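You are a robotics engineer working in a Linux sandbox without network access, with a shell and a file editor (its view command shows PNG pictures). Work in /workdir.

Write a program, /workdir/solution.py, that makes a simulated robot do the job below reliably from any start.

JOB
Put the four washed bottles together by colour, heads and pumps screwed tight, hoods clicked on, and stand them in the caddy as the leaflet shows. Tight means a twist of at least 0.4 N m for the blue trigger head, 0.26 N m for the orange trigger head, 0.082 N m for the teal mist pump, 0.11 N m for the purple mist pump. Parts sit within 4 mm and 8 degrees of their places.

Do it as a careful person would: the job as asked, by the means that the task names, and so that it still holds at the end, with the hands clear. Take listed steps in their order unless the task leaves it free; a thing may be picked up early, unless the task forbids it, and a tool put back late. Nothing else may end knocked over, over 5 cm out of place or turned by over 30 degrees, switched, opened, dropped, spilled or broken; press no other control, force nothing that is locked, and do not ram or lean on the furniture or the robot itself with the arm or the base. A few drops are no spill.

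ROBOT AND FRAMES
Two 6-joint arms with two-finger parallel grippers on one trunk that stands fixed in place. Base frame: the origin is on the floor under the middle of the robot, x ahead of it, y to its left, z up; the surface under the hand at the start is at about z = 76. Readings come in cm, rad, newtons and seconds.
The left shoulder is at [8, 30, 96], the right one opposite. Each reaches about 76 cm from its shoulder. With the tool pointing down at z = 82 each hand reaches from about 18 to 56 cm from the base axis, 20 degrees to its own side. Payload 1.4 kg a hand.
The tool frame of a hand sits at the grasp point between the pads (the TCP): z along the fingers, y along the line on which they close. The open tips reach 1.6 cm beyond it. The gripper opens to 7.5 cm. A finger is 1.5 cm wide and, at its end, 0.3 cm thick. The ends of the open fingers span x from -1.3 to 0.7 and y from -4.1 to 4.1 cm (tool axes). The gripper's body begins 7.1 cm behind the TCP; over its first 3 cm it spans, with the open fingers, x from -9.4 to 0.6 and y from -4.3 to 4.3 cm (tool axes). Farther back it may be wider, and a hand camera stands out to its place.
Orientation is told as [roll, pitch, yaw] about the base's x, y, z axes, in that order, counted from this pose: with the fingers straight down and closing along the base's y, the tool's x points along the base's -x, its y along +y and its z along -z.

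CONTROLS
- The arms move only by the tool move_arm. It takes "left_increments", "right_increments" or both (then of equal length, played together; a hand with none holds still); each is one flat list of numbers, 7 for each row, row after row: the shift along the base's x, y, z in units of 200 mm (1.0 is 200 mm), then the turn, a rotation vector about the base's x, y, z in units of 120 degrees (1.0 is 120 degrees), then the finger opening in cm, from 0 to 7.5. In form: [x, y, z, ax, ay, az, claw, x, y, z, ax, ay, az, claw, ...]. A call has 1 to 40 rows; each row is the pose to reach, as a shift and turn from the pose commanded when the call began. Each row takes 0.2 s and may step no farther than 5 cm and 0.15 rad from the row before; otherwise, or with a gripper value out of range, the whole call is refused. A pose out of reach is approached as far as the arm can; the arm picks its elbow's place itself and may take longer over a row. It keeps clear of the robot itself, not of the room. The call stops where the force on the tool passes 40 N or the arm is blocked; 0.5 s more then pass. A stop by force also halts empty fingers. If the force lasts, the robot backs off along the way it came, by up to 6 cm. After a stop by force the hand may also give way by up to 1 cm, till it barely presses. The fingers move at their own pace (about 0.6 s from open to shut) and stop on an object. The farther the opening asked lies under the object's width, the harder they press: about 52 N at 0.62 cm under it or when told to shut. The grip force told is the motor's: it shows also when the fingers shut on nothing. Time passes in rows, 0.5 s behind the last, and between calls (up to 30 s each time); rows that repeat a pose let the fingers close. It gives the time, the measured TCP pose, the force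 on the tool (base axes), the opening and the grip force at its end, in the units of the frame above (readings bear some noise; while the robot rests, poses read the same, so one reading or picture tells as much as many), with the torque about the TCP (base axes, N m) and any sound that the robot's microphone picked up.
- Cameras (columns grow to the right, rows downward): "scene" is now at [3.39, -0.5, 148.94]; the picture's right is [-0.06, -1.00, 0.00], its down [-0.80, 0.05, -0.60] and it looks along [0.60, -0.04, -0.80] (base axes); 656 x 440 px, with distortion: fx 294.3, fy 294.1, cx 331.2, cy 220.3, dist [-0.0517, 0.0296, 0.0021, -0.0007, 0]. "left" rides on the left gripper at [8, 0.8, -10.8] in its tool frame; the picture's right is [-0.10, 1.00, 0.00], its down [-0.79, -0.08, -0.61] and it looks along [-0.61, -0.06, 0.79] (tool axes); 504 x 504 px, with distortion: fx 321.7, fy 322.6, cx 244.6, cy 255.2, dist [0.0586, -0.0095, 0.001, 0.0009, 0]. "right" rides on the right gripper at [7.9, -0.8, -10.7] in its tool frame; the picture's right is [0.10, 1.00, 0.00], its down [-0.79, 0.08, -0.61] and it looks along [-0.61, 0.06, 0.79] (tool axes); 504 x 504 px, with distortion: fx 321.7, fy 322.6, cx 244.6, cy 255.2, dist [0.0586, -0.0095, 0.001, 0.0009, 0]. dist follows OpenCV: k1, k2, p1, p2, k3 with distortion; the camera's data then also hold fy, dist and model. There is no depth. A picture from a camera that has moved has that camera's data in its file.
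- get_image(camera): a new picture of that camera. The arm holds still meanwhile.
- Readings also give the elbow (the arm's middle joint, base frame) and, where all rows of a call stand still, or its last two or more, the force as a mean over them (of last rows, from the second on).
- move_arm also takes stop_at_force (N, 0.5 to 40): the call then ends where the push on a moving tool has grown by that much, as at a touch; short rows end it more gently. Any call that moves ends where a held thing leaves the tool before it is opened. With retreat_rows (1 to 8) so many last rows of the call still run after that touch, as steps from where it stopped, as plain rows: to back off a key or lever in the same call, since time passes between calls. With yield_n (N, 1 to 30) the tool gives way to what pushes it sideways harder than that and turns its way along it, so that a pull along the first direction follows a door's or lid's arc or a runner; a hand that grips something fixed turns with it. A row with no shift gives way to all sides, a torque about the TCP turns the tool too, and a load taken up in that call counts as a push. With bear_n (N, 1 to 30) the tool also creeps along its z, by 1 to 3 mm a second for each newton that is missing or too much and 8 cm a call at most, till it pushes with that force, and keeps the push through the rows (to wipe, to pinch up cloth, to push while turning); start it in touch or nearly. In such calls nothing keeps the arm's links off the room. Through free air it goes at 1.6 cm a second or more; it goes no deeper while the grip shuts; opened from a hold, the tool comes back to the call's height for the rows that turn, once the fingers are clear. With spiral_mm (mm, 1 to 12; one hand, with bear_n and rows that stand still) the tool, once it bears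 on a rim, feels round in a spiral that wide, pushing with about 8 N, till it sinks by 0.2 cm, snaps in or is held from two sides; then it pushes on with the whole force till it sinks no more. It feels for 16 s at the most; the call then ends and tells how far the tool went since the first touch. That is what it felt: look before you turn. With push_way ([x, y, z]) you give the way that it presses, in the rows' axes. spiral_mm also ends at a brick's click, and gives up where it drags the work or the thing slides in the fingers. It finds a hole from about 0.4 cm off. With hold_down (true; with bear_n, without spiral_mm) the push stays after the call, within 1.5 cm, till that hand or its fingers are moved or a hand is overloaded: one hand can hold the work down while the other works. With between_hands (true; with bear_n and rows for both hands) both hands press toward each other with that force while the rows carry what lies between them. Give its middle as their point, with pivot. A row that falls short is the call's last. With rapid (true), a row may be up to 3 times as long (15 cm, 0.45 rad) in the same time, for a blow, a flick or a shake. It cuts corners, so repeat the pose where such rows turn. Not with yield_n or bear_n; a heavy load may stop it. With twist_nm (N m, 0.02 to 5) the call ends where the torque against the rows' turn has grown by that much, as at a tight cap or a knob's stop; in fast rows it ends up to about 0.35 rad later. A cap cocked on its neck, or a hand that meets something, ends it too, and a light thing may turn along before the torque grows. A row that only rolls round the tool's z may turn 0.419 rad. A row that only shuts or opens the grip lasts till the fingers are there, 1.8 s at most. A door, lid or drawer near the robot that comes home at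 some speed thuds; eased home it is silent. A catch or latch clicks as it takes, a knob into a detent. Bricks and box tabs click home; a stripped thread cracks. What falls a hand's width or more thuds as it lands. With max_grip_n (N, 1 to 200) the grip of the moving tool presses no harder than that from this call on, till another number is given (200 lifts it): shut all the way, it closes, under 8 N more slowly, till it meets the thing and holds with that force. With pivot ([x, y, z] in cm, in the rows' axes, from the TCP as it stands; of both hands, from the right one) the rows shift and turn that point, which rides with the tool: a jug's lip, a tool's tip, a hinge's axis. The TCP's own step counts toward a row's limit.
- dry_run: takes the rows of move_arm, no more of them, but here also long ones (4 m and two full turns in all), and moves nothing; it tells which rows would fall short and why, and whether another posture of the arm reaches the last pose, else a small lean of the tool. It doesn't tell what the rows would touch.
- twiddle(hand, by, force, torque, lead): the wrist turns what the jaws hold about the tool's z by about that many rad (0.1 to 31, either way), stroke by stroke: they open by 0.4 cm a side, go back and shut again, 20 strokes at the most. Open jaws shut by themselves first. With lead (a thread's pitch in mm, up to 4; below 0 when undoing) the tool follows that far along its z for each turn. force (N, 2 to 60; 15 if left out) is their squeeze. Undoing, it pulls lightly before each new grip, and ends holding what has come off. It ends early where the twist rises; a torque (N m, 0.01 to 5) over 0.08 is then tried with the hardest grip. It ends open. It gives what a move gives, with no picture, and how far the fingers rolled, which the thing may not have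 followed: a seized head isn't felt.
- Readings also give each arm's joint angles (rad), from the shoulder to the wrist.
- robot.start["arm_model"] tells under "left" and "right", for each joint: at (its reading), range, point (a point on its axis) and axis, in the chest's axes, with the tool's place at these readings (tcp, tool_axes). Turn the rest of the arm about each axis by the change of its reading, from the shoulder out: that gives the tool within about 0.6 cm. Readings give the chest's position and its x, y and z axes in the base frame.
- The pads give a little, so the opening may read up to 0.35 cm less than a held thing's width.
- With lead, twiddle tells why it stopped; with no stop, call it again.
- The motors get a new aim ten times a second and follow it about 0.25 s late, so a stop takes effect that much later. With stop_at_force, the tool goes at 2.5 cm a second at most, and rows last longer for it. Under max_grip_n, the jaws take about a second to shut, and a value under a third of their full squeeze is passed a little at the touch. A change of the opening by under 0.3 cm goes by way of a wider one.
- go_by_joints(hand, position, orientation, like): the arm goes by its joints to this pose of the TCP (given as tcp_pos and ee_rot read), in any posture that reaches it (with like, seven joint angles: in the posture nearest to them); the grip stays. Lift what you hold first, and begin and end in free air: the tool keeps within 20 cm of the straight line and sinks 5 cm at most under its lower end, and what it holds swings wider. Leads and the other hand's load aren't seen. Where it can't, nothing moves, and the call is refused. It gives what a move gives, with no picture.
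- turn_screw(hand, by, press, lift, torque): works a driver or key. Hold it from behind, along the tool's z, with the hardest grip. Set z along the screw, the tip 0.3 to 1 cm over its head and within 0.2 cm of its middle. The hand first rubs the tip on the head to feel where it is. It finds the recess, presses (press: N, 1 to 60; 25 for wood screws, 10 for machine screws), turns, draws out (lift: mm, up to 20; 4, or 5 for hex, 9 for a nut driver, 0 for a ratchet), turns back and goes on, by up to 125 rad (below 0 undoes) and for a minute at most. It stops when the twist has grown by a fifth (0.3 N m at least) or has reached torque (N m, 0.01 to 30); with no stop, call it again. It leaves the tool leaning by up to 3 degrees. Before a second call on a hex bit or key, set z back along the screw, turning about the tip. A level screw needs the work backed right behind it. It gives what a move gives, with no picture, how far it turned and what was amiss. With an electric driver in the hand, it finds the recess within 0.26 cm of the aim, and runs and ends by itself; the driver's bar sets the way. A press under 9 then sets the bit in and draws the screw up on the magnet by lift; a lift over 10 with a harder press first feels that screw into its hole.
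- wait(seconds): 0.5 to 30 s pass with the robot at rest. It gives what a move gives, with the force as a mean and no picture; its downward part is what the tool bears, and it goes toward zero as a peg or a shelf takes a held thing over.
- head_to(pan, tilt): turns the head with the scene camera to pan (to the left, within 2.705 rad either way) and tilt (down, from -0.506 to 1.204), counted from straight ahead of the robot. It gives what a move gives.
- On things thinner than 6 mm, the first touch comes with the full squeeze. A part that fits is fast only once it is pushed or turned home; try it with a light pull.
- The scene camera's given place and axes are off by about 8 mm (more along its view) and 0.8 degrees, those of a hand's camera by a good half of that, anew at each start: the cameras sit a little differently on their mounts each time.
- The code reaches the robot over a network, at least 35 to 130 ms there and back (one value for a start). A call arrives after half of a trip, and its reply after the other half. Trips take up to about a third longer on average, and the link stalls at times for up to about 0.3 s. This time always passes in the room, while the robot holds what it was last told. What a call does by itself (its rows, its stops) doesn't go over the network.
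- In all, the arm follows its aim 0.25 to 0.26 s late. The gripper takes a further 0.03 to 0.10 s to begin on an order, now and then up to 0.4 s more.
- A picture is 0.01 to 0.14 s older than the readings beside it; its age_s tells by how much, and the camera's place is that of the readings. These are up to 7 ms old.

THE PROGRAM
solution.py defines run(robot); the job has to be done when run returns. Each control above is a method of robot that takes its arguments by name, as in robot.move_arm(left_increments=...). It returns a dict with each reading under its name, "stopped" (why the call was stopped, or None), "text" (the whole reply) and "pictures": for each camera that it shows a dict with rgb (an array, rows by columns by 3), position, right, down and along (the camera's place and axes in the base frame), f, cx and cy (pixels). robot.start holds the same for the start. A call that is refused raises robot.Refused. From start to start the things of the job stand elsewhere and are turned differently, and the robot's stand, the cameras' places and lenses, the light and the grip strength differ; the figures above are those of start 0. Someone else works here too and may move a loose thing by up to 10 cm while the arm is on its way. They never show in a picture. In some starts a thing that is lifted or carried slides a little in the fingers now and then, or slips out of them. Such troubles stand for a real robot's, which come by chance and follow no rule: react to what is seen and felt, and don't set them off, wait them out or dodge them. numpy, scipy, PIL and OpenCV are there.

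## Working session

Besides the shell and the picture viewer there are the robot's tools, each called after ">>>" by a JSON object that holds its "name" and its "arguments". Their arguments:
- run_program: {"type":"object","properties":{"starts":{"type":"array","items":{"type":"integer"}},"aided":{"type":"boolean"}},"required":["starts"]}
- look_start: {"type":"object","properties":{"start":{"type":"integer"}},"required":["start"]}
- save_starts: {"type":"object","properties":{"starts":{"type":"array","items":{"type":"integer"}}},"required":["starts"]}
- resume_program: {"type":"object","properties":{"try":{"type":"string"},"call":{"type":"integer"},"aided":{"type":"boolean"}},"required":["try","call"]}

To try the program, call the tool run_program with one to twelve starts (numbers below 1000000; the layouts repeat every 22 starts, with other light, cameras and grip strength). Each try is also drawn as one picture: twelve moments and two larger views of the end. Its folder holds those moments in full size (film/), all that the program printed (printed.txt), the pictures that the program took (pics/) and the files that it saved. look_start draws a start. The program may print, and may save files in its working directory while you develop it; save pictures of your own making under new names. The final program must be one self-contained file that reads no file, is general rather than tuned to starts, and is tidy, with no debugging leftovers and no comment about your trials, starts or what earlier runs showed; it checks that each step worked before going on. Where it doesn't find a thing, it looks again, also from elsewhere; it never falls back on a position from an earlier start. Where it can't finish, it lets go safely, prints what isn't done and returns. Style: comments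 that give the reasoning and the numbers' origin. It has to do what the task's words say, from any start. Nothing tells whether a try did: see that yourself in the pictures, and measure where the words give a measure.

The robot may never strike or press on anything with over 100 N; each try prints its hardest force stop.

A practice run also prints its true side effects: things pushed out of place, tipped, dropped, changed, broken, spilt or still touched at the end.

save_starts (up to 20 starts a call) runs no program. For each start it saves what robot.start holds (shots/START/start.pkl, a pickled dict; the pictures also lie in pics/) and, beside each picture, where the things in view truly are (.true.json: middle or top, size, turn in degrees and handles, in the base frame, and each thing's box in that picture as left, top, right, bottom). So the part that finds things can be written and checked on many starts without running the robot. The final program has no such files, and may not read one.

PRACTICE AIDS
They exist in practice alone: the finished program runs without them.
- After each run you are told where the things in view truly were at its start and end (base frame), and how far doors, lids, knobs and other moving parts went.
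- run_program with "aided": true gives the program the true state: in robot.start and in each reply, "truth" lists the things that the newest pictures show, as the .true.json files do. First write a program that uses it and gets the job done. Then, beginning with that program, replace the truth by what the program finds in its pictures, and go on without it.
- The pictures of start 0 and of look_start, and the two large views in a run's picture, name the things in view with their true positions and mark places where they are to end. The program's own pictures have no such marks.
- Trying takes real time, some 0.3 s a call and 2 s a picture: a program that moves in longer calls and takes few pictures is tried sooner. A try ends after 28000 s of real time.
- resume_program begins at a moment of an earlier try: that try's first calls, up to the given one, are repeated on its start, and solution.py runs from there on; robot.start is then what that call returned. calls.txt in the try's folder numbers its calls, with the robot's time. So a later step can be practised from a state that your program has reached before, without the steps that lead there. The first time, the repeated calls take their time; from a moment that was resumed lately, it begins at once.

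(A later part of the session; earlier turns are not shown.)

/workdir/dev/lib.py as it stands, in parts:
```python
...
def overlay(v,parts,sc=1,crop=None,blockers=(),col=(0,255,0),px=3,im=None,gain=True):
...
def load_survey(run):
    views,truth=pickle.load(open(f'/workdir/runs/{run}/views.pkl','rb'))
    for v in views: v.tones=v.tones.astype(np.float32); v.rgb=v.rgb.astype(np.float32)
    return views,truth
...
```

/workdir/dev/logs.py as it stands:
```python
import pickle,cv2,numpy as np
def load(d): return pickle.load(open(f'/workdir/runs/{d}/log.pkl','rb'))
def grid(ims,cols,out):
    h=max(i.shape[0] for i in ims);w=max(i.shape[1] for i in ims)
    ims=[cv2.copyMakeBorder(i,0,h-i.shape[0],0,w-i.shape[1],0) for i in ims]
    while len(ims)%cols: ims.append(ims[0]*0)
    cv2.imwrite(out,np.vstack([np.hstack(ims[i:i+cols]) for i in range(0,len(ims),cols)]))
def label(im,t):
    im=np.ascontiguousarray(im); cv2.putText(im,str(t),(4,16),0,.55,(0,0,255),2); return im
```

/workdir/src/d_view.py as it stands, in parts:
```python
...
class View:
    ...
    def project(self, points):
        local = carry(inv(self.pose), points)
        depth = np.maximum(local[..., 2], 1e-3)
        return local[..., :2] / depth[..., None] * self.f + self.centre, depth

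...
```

>>> {"name": "run_program", "arguments": {"starts": [1,2,4,9,14,20]}}

```text
start 1: the program ran to its end; ended at 200 s after 60 calls; force stops 0; side effects: none; picture: runs/019_start1/film.png
truly, at the start (base frame, cm): blue sprayer body middle [52.9, 12.9, 82.4], turned -35.0 degrees; teal mister body middle [60.9, 7.1, 81.0], turned 124.0 degrees; purple mister body middle [60.3, -1.1, 81.0], turned -74.0 degrees; orange sprayer body middle [37.2, -1.2, 82.4], turned 164.0 degrees; blue trigger head middle [52.1, -35.9, 79.0], turned 92.0 degrees; orange trigger head middle [54.5, -55.5, 82.5], turned -90.0 degrees; teal mist pump middle [45.5, -35.0, 82.6], turned -90.0 degrees; purple mist pump middle [45.5, -42.0, 82.6], turned -90.0 degrees; teal spray hood middle [41.4, -30.8, 77.8], turned 85.0 degrees; purple spray hood middle [34.4, -40.0, 77.8], turned 83.0 degrees; blue gym shorts middle [50.7, 57.9, 79.5], its own corners (two of the hem, then the upper outer ends) [[51.9, 62.2, 76.1], [40.3, 61.5, 76.1], [39.1, 50.6, 76.5], [53.7, 48.1, 76.2]], the middle of its top edge [43.3, 55.3, 76.2], 18% lying open
truly, at the end (base frame, cm): blue sprayer body middle [52.9, 12.9, 82.4], turned -35.0 degrees; teal mister body middle [60.9, 7.1, 81.0], turned 124.0 degrees; purple mister body middle [60.3, -1.1, 81.0], turned -74.0 degrees; orange sprayer body middle [37.2, -1.2, 82.4], turned 164.0 degrees; blue trigger head middle [52.1, -35.9, 79.0], turned 92.0 degrees; orange trigger head middle [53.0, -58.0, 77.8], turned -97.0 degrees; teal mist pump middle [45.5, -35.0, 82.6], turned -90.0 degrees; purple mist pump middle [45.5, -42.0, 82.6], turned -90.0 degrees; teal spray hood middle [41.4, -30.8, 77.8], turned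 85.0 degrees; purple spray hood middle [34.4, -40.0, 77.8], turned 83.0 degrees; blue gym shorts middle [50.7, 57.9, 79.5], its own corners (two of the hem, then the upper outer ends) [[51.9, 62.2, 76.1], [40.3, 61.5, 76.1], [39.1, 50.6, 76.5], [53.7, 48.1, 76.2]], the middle of its top edge [43.3, 55.3, 76.2], 18% lying open
truly, parts that move: left bench drawer slides from 0 (shut) to 310 (open) mm: 0 at the start, 0 to 0 on the way, 0 at the end; right bench drawer slides from 0 (shut) to 310 (open) mm: 0 at the start, 0 to 0 on the way, 0 at the end; kitchen scale tare button slides from 0 (shut) to 2 (open) mm: -0 at the start, -0 to -0 on the way, -0 at the end

start 2: the program ran to its end; ended at 63 s after 20 calls; force stops 0; side effects: none; picture: runs/019_start2/film.png
truly, at the start (base frame, cm): blue sprayer body middle [54.4, 29.4, 82.4], turned -47.0 degrees; teal mister body middle [63.4, 2.7, 77.8], turned -95.0 degrees; purple mister body middle [28.0, 7.1, 81.0], turned -159.0 degrees; orange sprayer body middle [45.1, 15.2, 82.4], turned -109.0 degrees; blue trigger head middle [54.3, -20.6, 78.8], turned 171.0 degrees; orange trigger head middle [52.1, -34.2, 79.3], turned -77.0 degrees; teal mist pump middle [40.5, -25.0, 82.6], turned -90.0 degrees; purple mist pump middle [40.5, -32.0, 82.6], turned -90.0 degrees; teal spray hood middle [25.8, -27.4, 77.2], turned -159.0 degrees; purple spray hood middle [33.5, -33.2, 77.8], turned 128.0 degrees; blue gym shorts middle [45.7, 67.9, 79.5], its own corners (two of the hem, then the upper outer ends) [[46.9, 72.2, 76.1], [35.3, 71.5, 76.1], [34.1, 60.6, 76.5], [48.7, 58.1, 76.2]], the middle of its top edge [38.3, 65.3, 76.2], 18% lying open; sponge middle [65.0, 48.0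, 77.6]; right bench drawer middle [44.8, -44.0, 63.3], slid to 0.0 (shut 0.0, open 31.0)
truly, at the end (base frame, cm): blue sprayer body middle [54.4, 29.4, 82.4], turned -47.0 degrees; teal mister body middle [63.4, 2.7, 77.8], turned -95.0 degrees; purple mister body middle [28.0, 7.1, 81.0], turned -159.0 degrees; orange sprayer body middle [45.1, 15.2, 82.4], turned -109.0 degrees; blue trigger head middle [54.3, -20.6, 78.8], turned 171.0 degrees; orange trigger head middle [52.1, -34.2, 79.3], turned -77.0 degrees; teal mist pump middle [40.5, -25.0, 82.6], turned -90.0 degrees; purple mist pump middle [40.5, -32.0, 82.6], turned -90.0 degrees; teal spray hood middle [25.8, -27.4, 77.2], turned -159.0 degrees; purple spray hood middle [33.5, -33.2, 77.8], turned 128.0 degrees; blue gym shorts middle [45.7, 67.9, 79.5], its own corners (two of the hem, then the upper outer ends) [[46.9, 72.2, 76.1], [35.3, 71.5, 76.1], [34.1, 60.6, 76.5], [48.7, 58.1, 76.2]], the middle of its top edge [38.3, 65.3, 76.2], 18% lying open
truly, parts that move: right bench drawer slides from 0 (shut) to 310 (open) mm: 0 at the start, 0 to 0 on the way, 0 at the end; left bench drawer slides from 0 (shut) to 310 (open) mm: 0 at the start, 0 to 0 on the way, 0 at the end

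start 4: the program ran to its end; ended at 63 s after 26 calls; force stops 0; side effects: none; picture: runs/019_start4/film.png
truly, at the start (base frame, cm): blue sprayer body middle [55.8, 32.8, 82.4], turned -160.0 degrees; teal mister body middle [42.0, 21.3, 81.0], turned -98.0 degrees; purple mister body middle [36.3, 13.6, 81.0], turned 83.0 degrees; orange sprayer body middle [59.7, 23.6, 82.4], turned 25.0 degrees; blue trigger head middle [55.4, -25.0, 84.7], turned 0.0 degrees; orange trigger head middle [70.7, -51.1, 78.8], turned -23.0 degrees; teal mist pump middle [45.5, -25.0, 82.6], turned -90.0 degrees; purple mist pump middle [45.5, -32.0, 82.6], turned -90.0 degrees; teal spray hood middle [30.2, -17.4, 77.1], turned -94.0 degrees; purple spray hood middle [37.2, -33.5, 77.8], turned -55.0 degrees; brown work mat middle [47.5, -5.0, 81.3], turned -90.0 degrees; bottle caddy middle [49.5, -5.0, 78.4], turned -90.0 degrees; left bench drawer middle [49.8, 18.0, 63.3], slid to 0.0 (shut 0.0, open 31.0); right bench drawer middle [49.8, -44.0, 63.3], slid to 0.0 (shut 0.0, open 31.0); bottle leaflet middle [73.5, -20.0, 89.3], turned -90.0 degrees; sponge middle [70.0, 48.0, 77.6]
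truly, at the end (base frame, cm): blue sprayer body middle [55.8, 32.8, 82.4], turned -160.0 degrees; teal mister body middle [42.0, 21.3, 81.0], turned -98.0 degrees; purple mister body middle [36.3, 13.6, 81.0], turned 83.0 degrees; orange sprayer body middle [59.7, 23.6, 82.4], turned 25.0 degrees; blue trigger head middle [55.4, -25.0, 84.7], turned 0.0 degrees; orange trigger head middle [70.7, -51.1, 78.8], turned -23.0 degrees; teal mist pump middle [45.5, -25.0, 82.6], turned -90.0 degrees; purple mist pump middle [45.5, -32.0, 82.6], turned -90.0 degrees; teal spray hood middle [30.2, -17.4, 77.1], turned -94.0 degrees; purple spray hood middle [37.2, -33.5, 77.8], turned -55.0 degrees; blue gym shorts middle [50.7, 67.9, 79.5], its own corners (two of the hem, then the upper outer ends) [[51.9, 72.2, 76.1], [40.2, 71.5, 76.1], [39.0, 60.6, 76.5], [53.6, 58.1, 76.2]], the middle of its top edge [43.3, 65.3, 76.2], 18% lying open
truly, parts that move: left bench drawer slides from 0 (shut) to 310 (open) mm: 0 at the start, 0 to 0 on the way, 0 at the end; right bench drawer slides from 0 (shut) to 310 (open) mm: 0 at the start, 0 to 0 on the way, 0 at the end

start 9: the program ran to its end; ended at 193 s after 65 calls; force stops 0; side effects: none; picture: runs/019_start9/film.png
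truly, at the start (base frame, cm): blue sprayer body middle [68.0, 2.2, 78.8], turned -83.0 degrees; teal mister body middle [32.1, 0.0, 81.0], turned -176.0 degrees; purple mister body middle [30.2, 13.1, 81.0], turned 84.0 degrees; orange sprayer body middle [44.3, 11.0, 82.4], turned 115.0 degrees; blue trigger head middle [50.4, -35.0, 84.7], turned 0.0 degrees; orange trigger head middle [46.0, -53.6, 78.4], turned 49.0 degrees; teal mist pump middle [40.5, -35.0, 82.6], turned -90.0 degrees; purple mist pump middle [40.5, -42.0, 82.6], turned -90.0 degrees; teal spray hood middle [29.5, -36.9, 77.8], turned 116.0 degrees; purple spray hood middle [25.2, -41.0, 77.1], turned 85.0 degrees; sponge middle [65.0, 38.0, 77.6]; blue gym shorts middle [45.7, 57.9, 79.5], its own corners (two of the hem, then the upper outer ends) [[46.9, 62.2, 76.1], [35.2, 61.5, 76.1], [34.0, 50.6, 76.5], [48.6, 48.1, 76.2]], the middle of its top edge [38.3, 55.3, 76.2], 18% lying open; left bench drawer middle [44.8, 8.0, 63.3], slid to 0.0 (shut 0.0, open 31.0); right bench drawer middle [44.8, -54.0, 63.3], slid to 0.0 (shut 0.0, open 31.0)
truly, at the end (base frame, cm): blue sprayer body middle [67.7, 2.3, 78.7], turned -62.0 degrees; teal mister body middle [32.1, 0.0, 81.0], turned -176.0 degrees; purple mister body middle [30.2, 13.1, 81.0], turned 84.0 degrees; orange sprayer body middle [44.3, 11.0, 82.4], turned 115.0 degrees; blue trigger head middle [50.4, -35.0, 84.7], turned 0.0 degrees; orange trigger head middle [46.0, -53.6, 78.4], turned 49.0 degrees; teal mist pump middle [40.5, -35.0, 82.6], turned -90.0 degrees; purple mist pump middle [40.5, -42.0, 82.6], turned -90.0 degrees; teal spray hood middle [29.5, -36.9, 77.8], turned 116.0 degrees; purple spray hood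 middle [25.2, -41.0, 77.1], turned 85.0 degrees; blue gym shorts middle [45.7, 57.9, 79.5], its own corners (two of the hem, then the upper outer ends) [[46.9, 62.2, 76.1], [35.2, 61.5, 76.1], [34.0, 50.6, 76.5], [48.6, 48.1, 76.2]], the middle of its top edge [38.3, 55.3, 76.2], 18% lying open
truly, parts that move: left bench drawer slides from 0 (shut) to 310 (open) mm: 0 at the start, 0 to 0 on the way, 0 at the end; right bench drawer slides from 0 (shut) to 310 (open) mm: 0 at the start, 0 to 0 on the way, 0 at the end; kitchen scale tare button slides from 0 (shut) to 2 (open) mm: -0 at the start, -0 to -0 on the way, -0 at the end

start 14: the program ran to its end; ended at 186 s after 61 calls; force stops 0; side effects: none; picture: runs/019_start14/film.png
truly, at the start (base frame, cm): blue sprayer body middle [48.1, 15.4, 82.4], turned -173.0 degrees; teal mister body middle [33.3, -10.5, 81.0], turned -25.0 degrees; purple mister body middle [68.2, 21.7, 77.6], turned 89.0 degrees; orange sprayer body middle [46.7, 31.4, 82.4], turned 103.0 degrees; blue trigger head middle [53.7, -24.4, 82.9], turned -163.0 degrees; orange trigger head middle [51.3, -41.1, 78.5], turned -162.0 degrees; teal mist pump middle [45.4, -25.0, 82.6], turned -89.0 degrees; purple mist pump middle [45.5, -32.0, 82.6], turned -90.0 degrees; teal spray hood middle [34.6, -25.4, 77.8], turned 153.0 degrees; purple spray hood middle [41.0, -39.6, 77.8], turned 174.0 degrees; brown work mat middle [47.5, -5.0, 81.3], turned -90.0 degrees; bottle caddy middle [49.5, -5.0, 78.4], turned -90.0 degrees; left bench drawer middle [49.8, 18.0, 63.3], slid to 0.0 (shut 0.0, open 31.0); right bench drawer middle [49.8, -44.0, 63.3], slid to 0.0 (shut 0.0, open 31.0); bottle leaflet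 middle [73.5, -20.0, 89.3], turned -90.0 degrees; sponge middle [70.0, 48.0, 77.6]
truly, at the end (base frame, cm): blue sprayer body middle [48.1, 15.4, 82.4], turned -173.0 degrees; teal mister body middle [33.3, -10.5, 81.0], turned -25.0 degrees; purple mister body middle [68.2, 21.7, 77.6], turned 89.0 degrees; orange sprayer body middle [46.7, 31.4, 82.4], turned 103.0 degrees; blue trigger head middle [54.5, -25.4, 85.3], turned 135.0 degrees; orange trigger head middle [51.3, -41.1, 78.5], turned -162.0 degrees; teal mist pump middle [45.4, -25.0, 82.6], turned -89.0 degrees; purple mist pump middle [45.5, -32.0, 82.6], turned -90.0 degrees; teal spray hood middle [34.6, -25.4, 77.8], turned 153.0 degrees; purple spray hood middle [41.0, -39.6, 77.8], turned 174.0 degrees; blue gym shorts middle [50.7, 67.9, 79.5], its own corners (two of the hem, then the upper outer ends) [[51.9, 72.2, 76.1], [40.2, 71.5, 76.1], [39.0, 60.6, 76.5], [53.6, 58.1, 76.2]], the middle of its top edge [43.3, 65.3, 76.2], 18% lying open
truly, parts that move: left bench drawer slides from 0 (shut) to 310 (open) mm: 0 at the start, 0 to 0 on the way, 0 at the end; right bench drawer slides from 0 (shut) to 310 (open) mm: 0 at the start, 0 to 0 on the way, 0 at the end; kitchen scale tare button slides from 0 (shut) to 2 (open) mm: -0 at the start, -0 to -0 on the way, -0 at the end

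start 20: the program ran to its end; ended at 46 s after 19 calls; force stops 0; side effects: none; picture: runs/019_start20/film.png
truly, at the start (base frame, cm): blue sprayer body middle [42.6, 5.6, 82.4], turned -128.0 degrees; teal mister body middle [40.3, 22.2, 81.0], turned 114.0 degrees; purple mister body middle [41.8, 15.7, 81.0], turned -169.0 degrees; orange sprayer body middle [59.5, 23.1, 82.4], turned 173.0 degrees; blue trigger head middle [60.4, -20.0, 84.7], turned 0.0 degrees; orange trigger head middle [39.3, -41.0, 83.1], turned 177.0 degrees; teal mist pump middle [50.5, -20.0, 82.6], turned -90.0 degrees; purple mist pump middle [50.5, -27.0, 82.6], turned -90.0 degrees; teal spray hood middle [38.9, -13.3, 77.8], turned 130.0 degrees; purple spray hood middle [44.5, -30.2, 77.8], turned 73.0 degrees; left bench drawer middle [54.8, 23.0, 63.3], slid to 0.0 (shut 0.0, open 31.0); right bench drawer middle [54.8, -39.0, 63.3], slid to 0.0 (shut 0.0, open 31.0); brown work mat middle [52.5, 0.0, 81.3], turned -90.0 degrees; bottle caddy middle [54.5, 0.0, 78.4], turned -90.0 degrees; bottle leaflet middle [78.5, -15.0, 89.3], turned -90.0 degrees
truly, at the end (base frame, cm): blue sprayer body middle [42.6, 5.6, 82.4], turned -128.0 degrees; teal mister body middle [40.3, 22.2, 81.0], turned 114.0 degrees; purple mister body middle [41.8, 15.7, 81.0], turned -169.0 degrees; orange sprayer body middle [59.5, 23.1, 82.4], turned 173.0 degrees; blue trigger head middle [60.4, -20.0, 84.7], turned 0.0 degrees; orange trigger head middle [39.3, -41.0, 83.1], turned 177.0 degrees; teal mist pump middle [50.5, -20.0, 82.6], turned -90.0 degrees; purple mist pump middle [50.5, -27.0, 82.6], turned -90.0 degrees; teal spray hood middle [38.9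, -13.3, 77.8], turned 130.0 degrees; purple spray hood middle [44.5, -30.2, 77.8], turned 73.0 degrees; blue gym shorts middle [55.7, 72.9, 79.5], its own corners (two of the hem, then the upper outer ends) [[56.9, 77.2, 76.1], [45.2, 76.5, 76.1], [44.0, 65.6, 76.5], [58.6, 63.1, 76.2]], the middle of its top edge [48.3, 70.3, 76.2], 18% lying open
truly, parts that move: left bench drawer slides from 0 (shut) to 310 (open) mm: 0 at the start, 0 to 0 on the way, 0 at the end; right bench drawer slides from 0 (shut) to 310 (open) mm: 0 at the start, 0 to 0 on the way, 0 at the end
```

```bash
cd /workdir; for s in 1 2 4 9 14 20; do echo == $s; grep -E "RESULT|Trace|Error|STOP|heard" runs/019_start$s/log.txt | cut -c1-420; done; grep -E "support|view" runs/019_start9/log.txt | tail -42 | paste - - - -;  grep -E "support|view" runs/019_start14/log.txt | tail -52 | paste - - - - | cut -c1-200
```

```text
== 1
RESULT 21 [('teal body', [0.2, 0.5]), ('teal pump', [0.1, 0.2]), ('teal hood', [0.1, 0.3]), ('purple body', [0.1, 0.4]), ('purple pump', [0.1, 0.4]), ('purple hood', [0.1, 0.2]), ('blue body', [0.2, 1.1]), ('blue head', [0.3, 0.7]), ('orange body', [0.2, 1.2]), ('orange head', None)]
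== 2
RESULT 7 [('teal body', [0.4, 7.2]), ('teal pump', [0.1, 0.4]), ('teal hood', [0.1, 0.6]), ('purple body', [0.1, 0.5]), ('purple pump', [0.1, 0.2]), ('purple hood', [0.1, 0.2]), ('blue body', [0.2, 0.1]), ('blue head', [0.1, -1.5]), ('orange body', [0.1, 1.0]), ('orange head', [0.1, 0.5])]
== 4
RESULT 5 [('teal body', [0.1, 0.4]), ('teal pump', [0.1, 0.2]), ('teal hood', [0.2, -2.1]), ('purple body', [0.1, 0.5]), ('purple pump', [0.1, 0.5]), ('purple hood', [0.1, 0.2]), ('blue body', [0.2, 0.8]), ('blue head', [0.1, 0.3]), ('orange body', [0.1, 0.3]), ('orange head', [0.3, 0.9])]
== 9
RESULT 21 [('teal body', [0.2, 0.6]), ('teal pump', [0.1, 0.3]), ('teal hood', [0.1, 0.4]), ('purple body', [0.2, 0.4]), ('purple pump', [0.1, 0.4]), ('purple hood', [0.1, -1.6]), ('blue body', None), ('blue head', [0.0, 0.3]), ('orange body', [0.2, 1.0]), ('orange head', [0.2, -0.6])]
== 14
RESULT 21 [('teal body', [0.1, 0.4]), ('teal pump', [0.1, 0.3]), ('teal hood', [0.1, 0.2]), ('purple body', [1.1, -8.4]), ('purple pump', [0.1, 0.2]), ('purple hood', [0.1, 0.1]), ('blue body', [0.2, 0.9]), ('blue head', None), ('orange body', [0.3, 1.1]), ('orange head', [0.4, -0.3])]
== 20
RESULT 5 [('teal body', [0.2, 0.3]), ('teal pump', [0.1, 0.2]), ('teal hood', [0.1, 0.2]), ('purple body', [0.1, 0.1]), ('purple pump', [0.0, 0.1]), ('purple hood', [0.0, 0.3]), ('blue body', [0.2, 0.7]), ('blue head', [0.1, 0.2]), ('orange body', [0.2, 0.2]), ('orange head', [0.2, 0.6])]
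   orange body support 0.8951310861423221	   blue body support 0.4342105263157895	   purple body support 0.8923076923076924	   teal body support 0.9076923076923077
   teal hood support 0.9747899159663865	   purple hood support 0.9589473684210527	   teal pump support 0.9195402298850575	   purple pump support 0.9408284023668639
   orange head support 0.9219512195121952	   blue body support 0.42045454545454547	view [16.82  7.73 92.71]	   blue body support 0.5364077669902912
view [10.59  8.53 93.28]	   blue body support 0.3942598187311178	view [  2.16 -33.24 106.35]	   blue body support 0.3857791225416036
view [ 3.89 15.97 85.92]	   blue body support 0.3416572077185017	view [12.31 29.03 84.78]	   blue body support 0.3361774744027304
view [-3.09 10.86 92.75]	   blue body support 0.2994011976047904	view [16.44 20.84 94.61]	   blue body support 0.27314814814814814
view [ 8.41 19.47 90.11]	   blue body support 0.25063775510204084	view [ -8.34 -67.16  90.23]	   blue body support 0.27741935483870966
view [26.7  36.47 85.95]	   blue body support 0.1739404553415061	view [13.46 25.01 93.32]	   blue body support 0.0
view [20.12 49.47 87.68]	   blue body support 0.0	view [21.09 28.56 95.43]	   blue body support 0.0
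view [16.56 32.97 86.42]	view [-31.77 -61.11  89.55]	view [-19.93  69.97  97.8 ]	view [-26.35 -22.93  91.07]
view [-14.37 -19.66  88.84]	view [-23.01 -32.77  90.23]		
view [-14.84  48.1  101.44]	view [-29.08  30.95 103.16]	view [-13.25 -50.19 104.88]	view [-29.   -37.7  104.28]
   blue head support 0.3881278538812785	   orange head support 0.21875	   orange body support 0.8831615120274914	   blue body support 0.9269102990033222
   purple body support 0.8181818181818182	   teal body support 0.8823529411764706	   teal hood support 1.0	   purple hood support 1.0
   teal pump support 0.959731543624161	   purple pump support 0.9085365853658537	   blue head support 0.0	   orange head support 0.930952380952381
view [  8.13 -10.98  96.28]	view [  2.68 -30.24 104.18]	view [16.56 21.92 85.43]	view [ -3.39 -65.2   86.98]
view [18.79 49.22 93.93]	   blue head support 0.0	view [-28.42 -71.85  90.49]	   blue head support 0.0
view [ 18.15  43.66 100.34]	   blue head support 0.0	view [23.65 53.43 94.94]	   blue head support 0.0
view [-24.19  65.97  89.67]	view [ -5.99   8.43 101.96]	view [ -8.43 -26.8   95.44]	   blue head support -0.08
view [ -8.52 -11.49  98.74]	view [ -1.8  -38.34  88.66]	view [-5.82  9.84 89.15]	view [-22.59 -61.65 102.69]
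view [-29.09  53.36  87.88]			
```

```bash
cd /workdir/dev; cat > u4.py <<'E'
from lib import *
# crops round a kit point: run,x,y,z,size,indices
ims=[]
for run,p,size,ks in eval(sys.argv[1]):
    views,_=load_survey(run)
    for k in ks:
        if k>=len(views): continue
        v=views[k]; uv,d=v.project(np.array([p],float)); w=v.f/d[0]*size
        if d[0]<3 or (uv<0).any() or (uv>v.size).any(): continue
        sc=250/w; ims.append(label(overlay(v,[],sc,(uv[0,0]-w/2,uv[0,1]-w/2,w,w)),f'{run[9:]} {k}'))
grid(ims[:32],8,'../v/a.png')
E
python3 u4.py "[('019_start9',(23.5,17,79),18,range(13)),('019_start14',(5,-20,84),20,range(21)),('019_start1',(4,-42,80),20,range(10))]"
```

```text
(no output)
```

View /workdir/v/a.png

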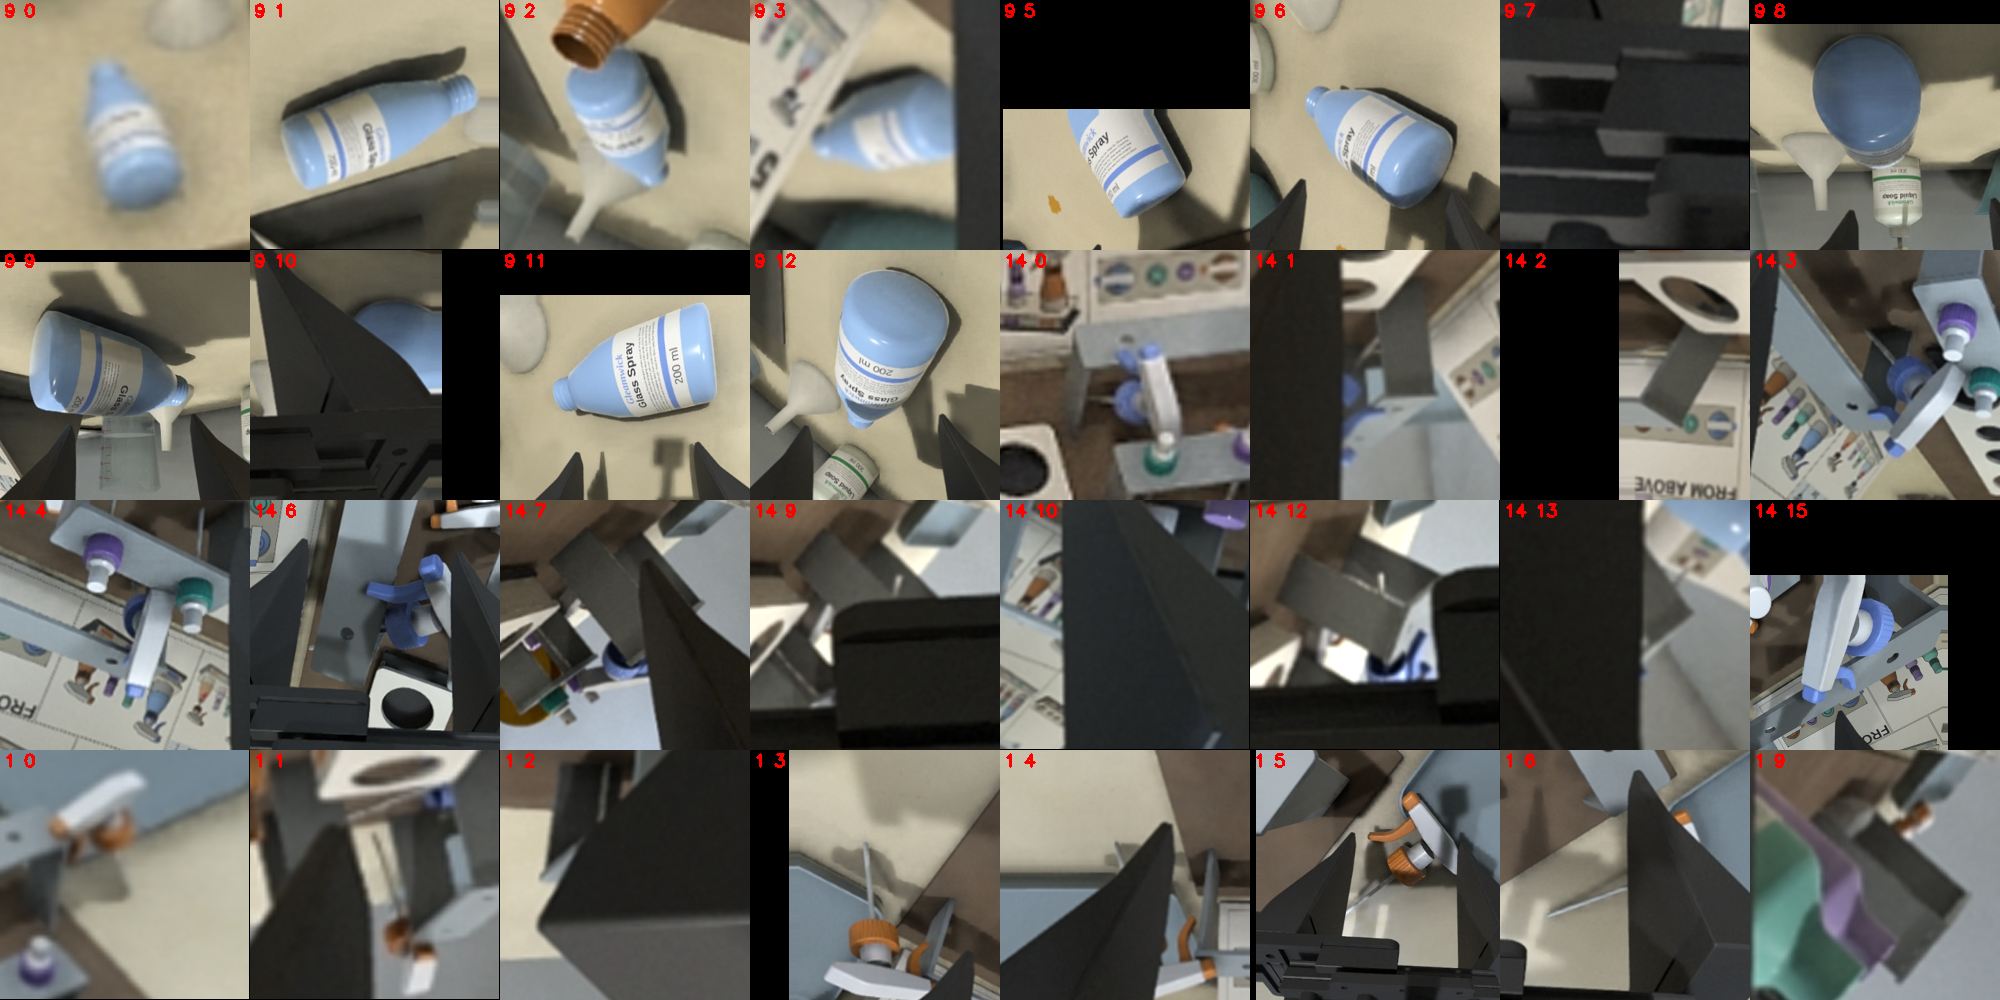

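```bash
cd /workdir/dev; python3 u4.py "[('019_start4',(-19.3,-12.4,77.1),6,range(13)),('019_start9',(-19.3,-26,77.1),6,range(24)),('019_start9',(-15,-21.9,77.8),6,range(19,24))]"
```

```text
(no output)
```

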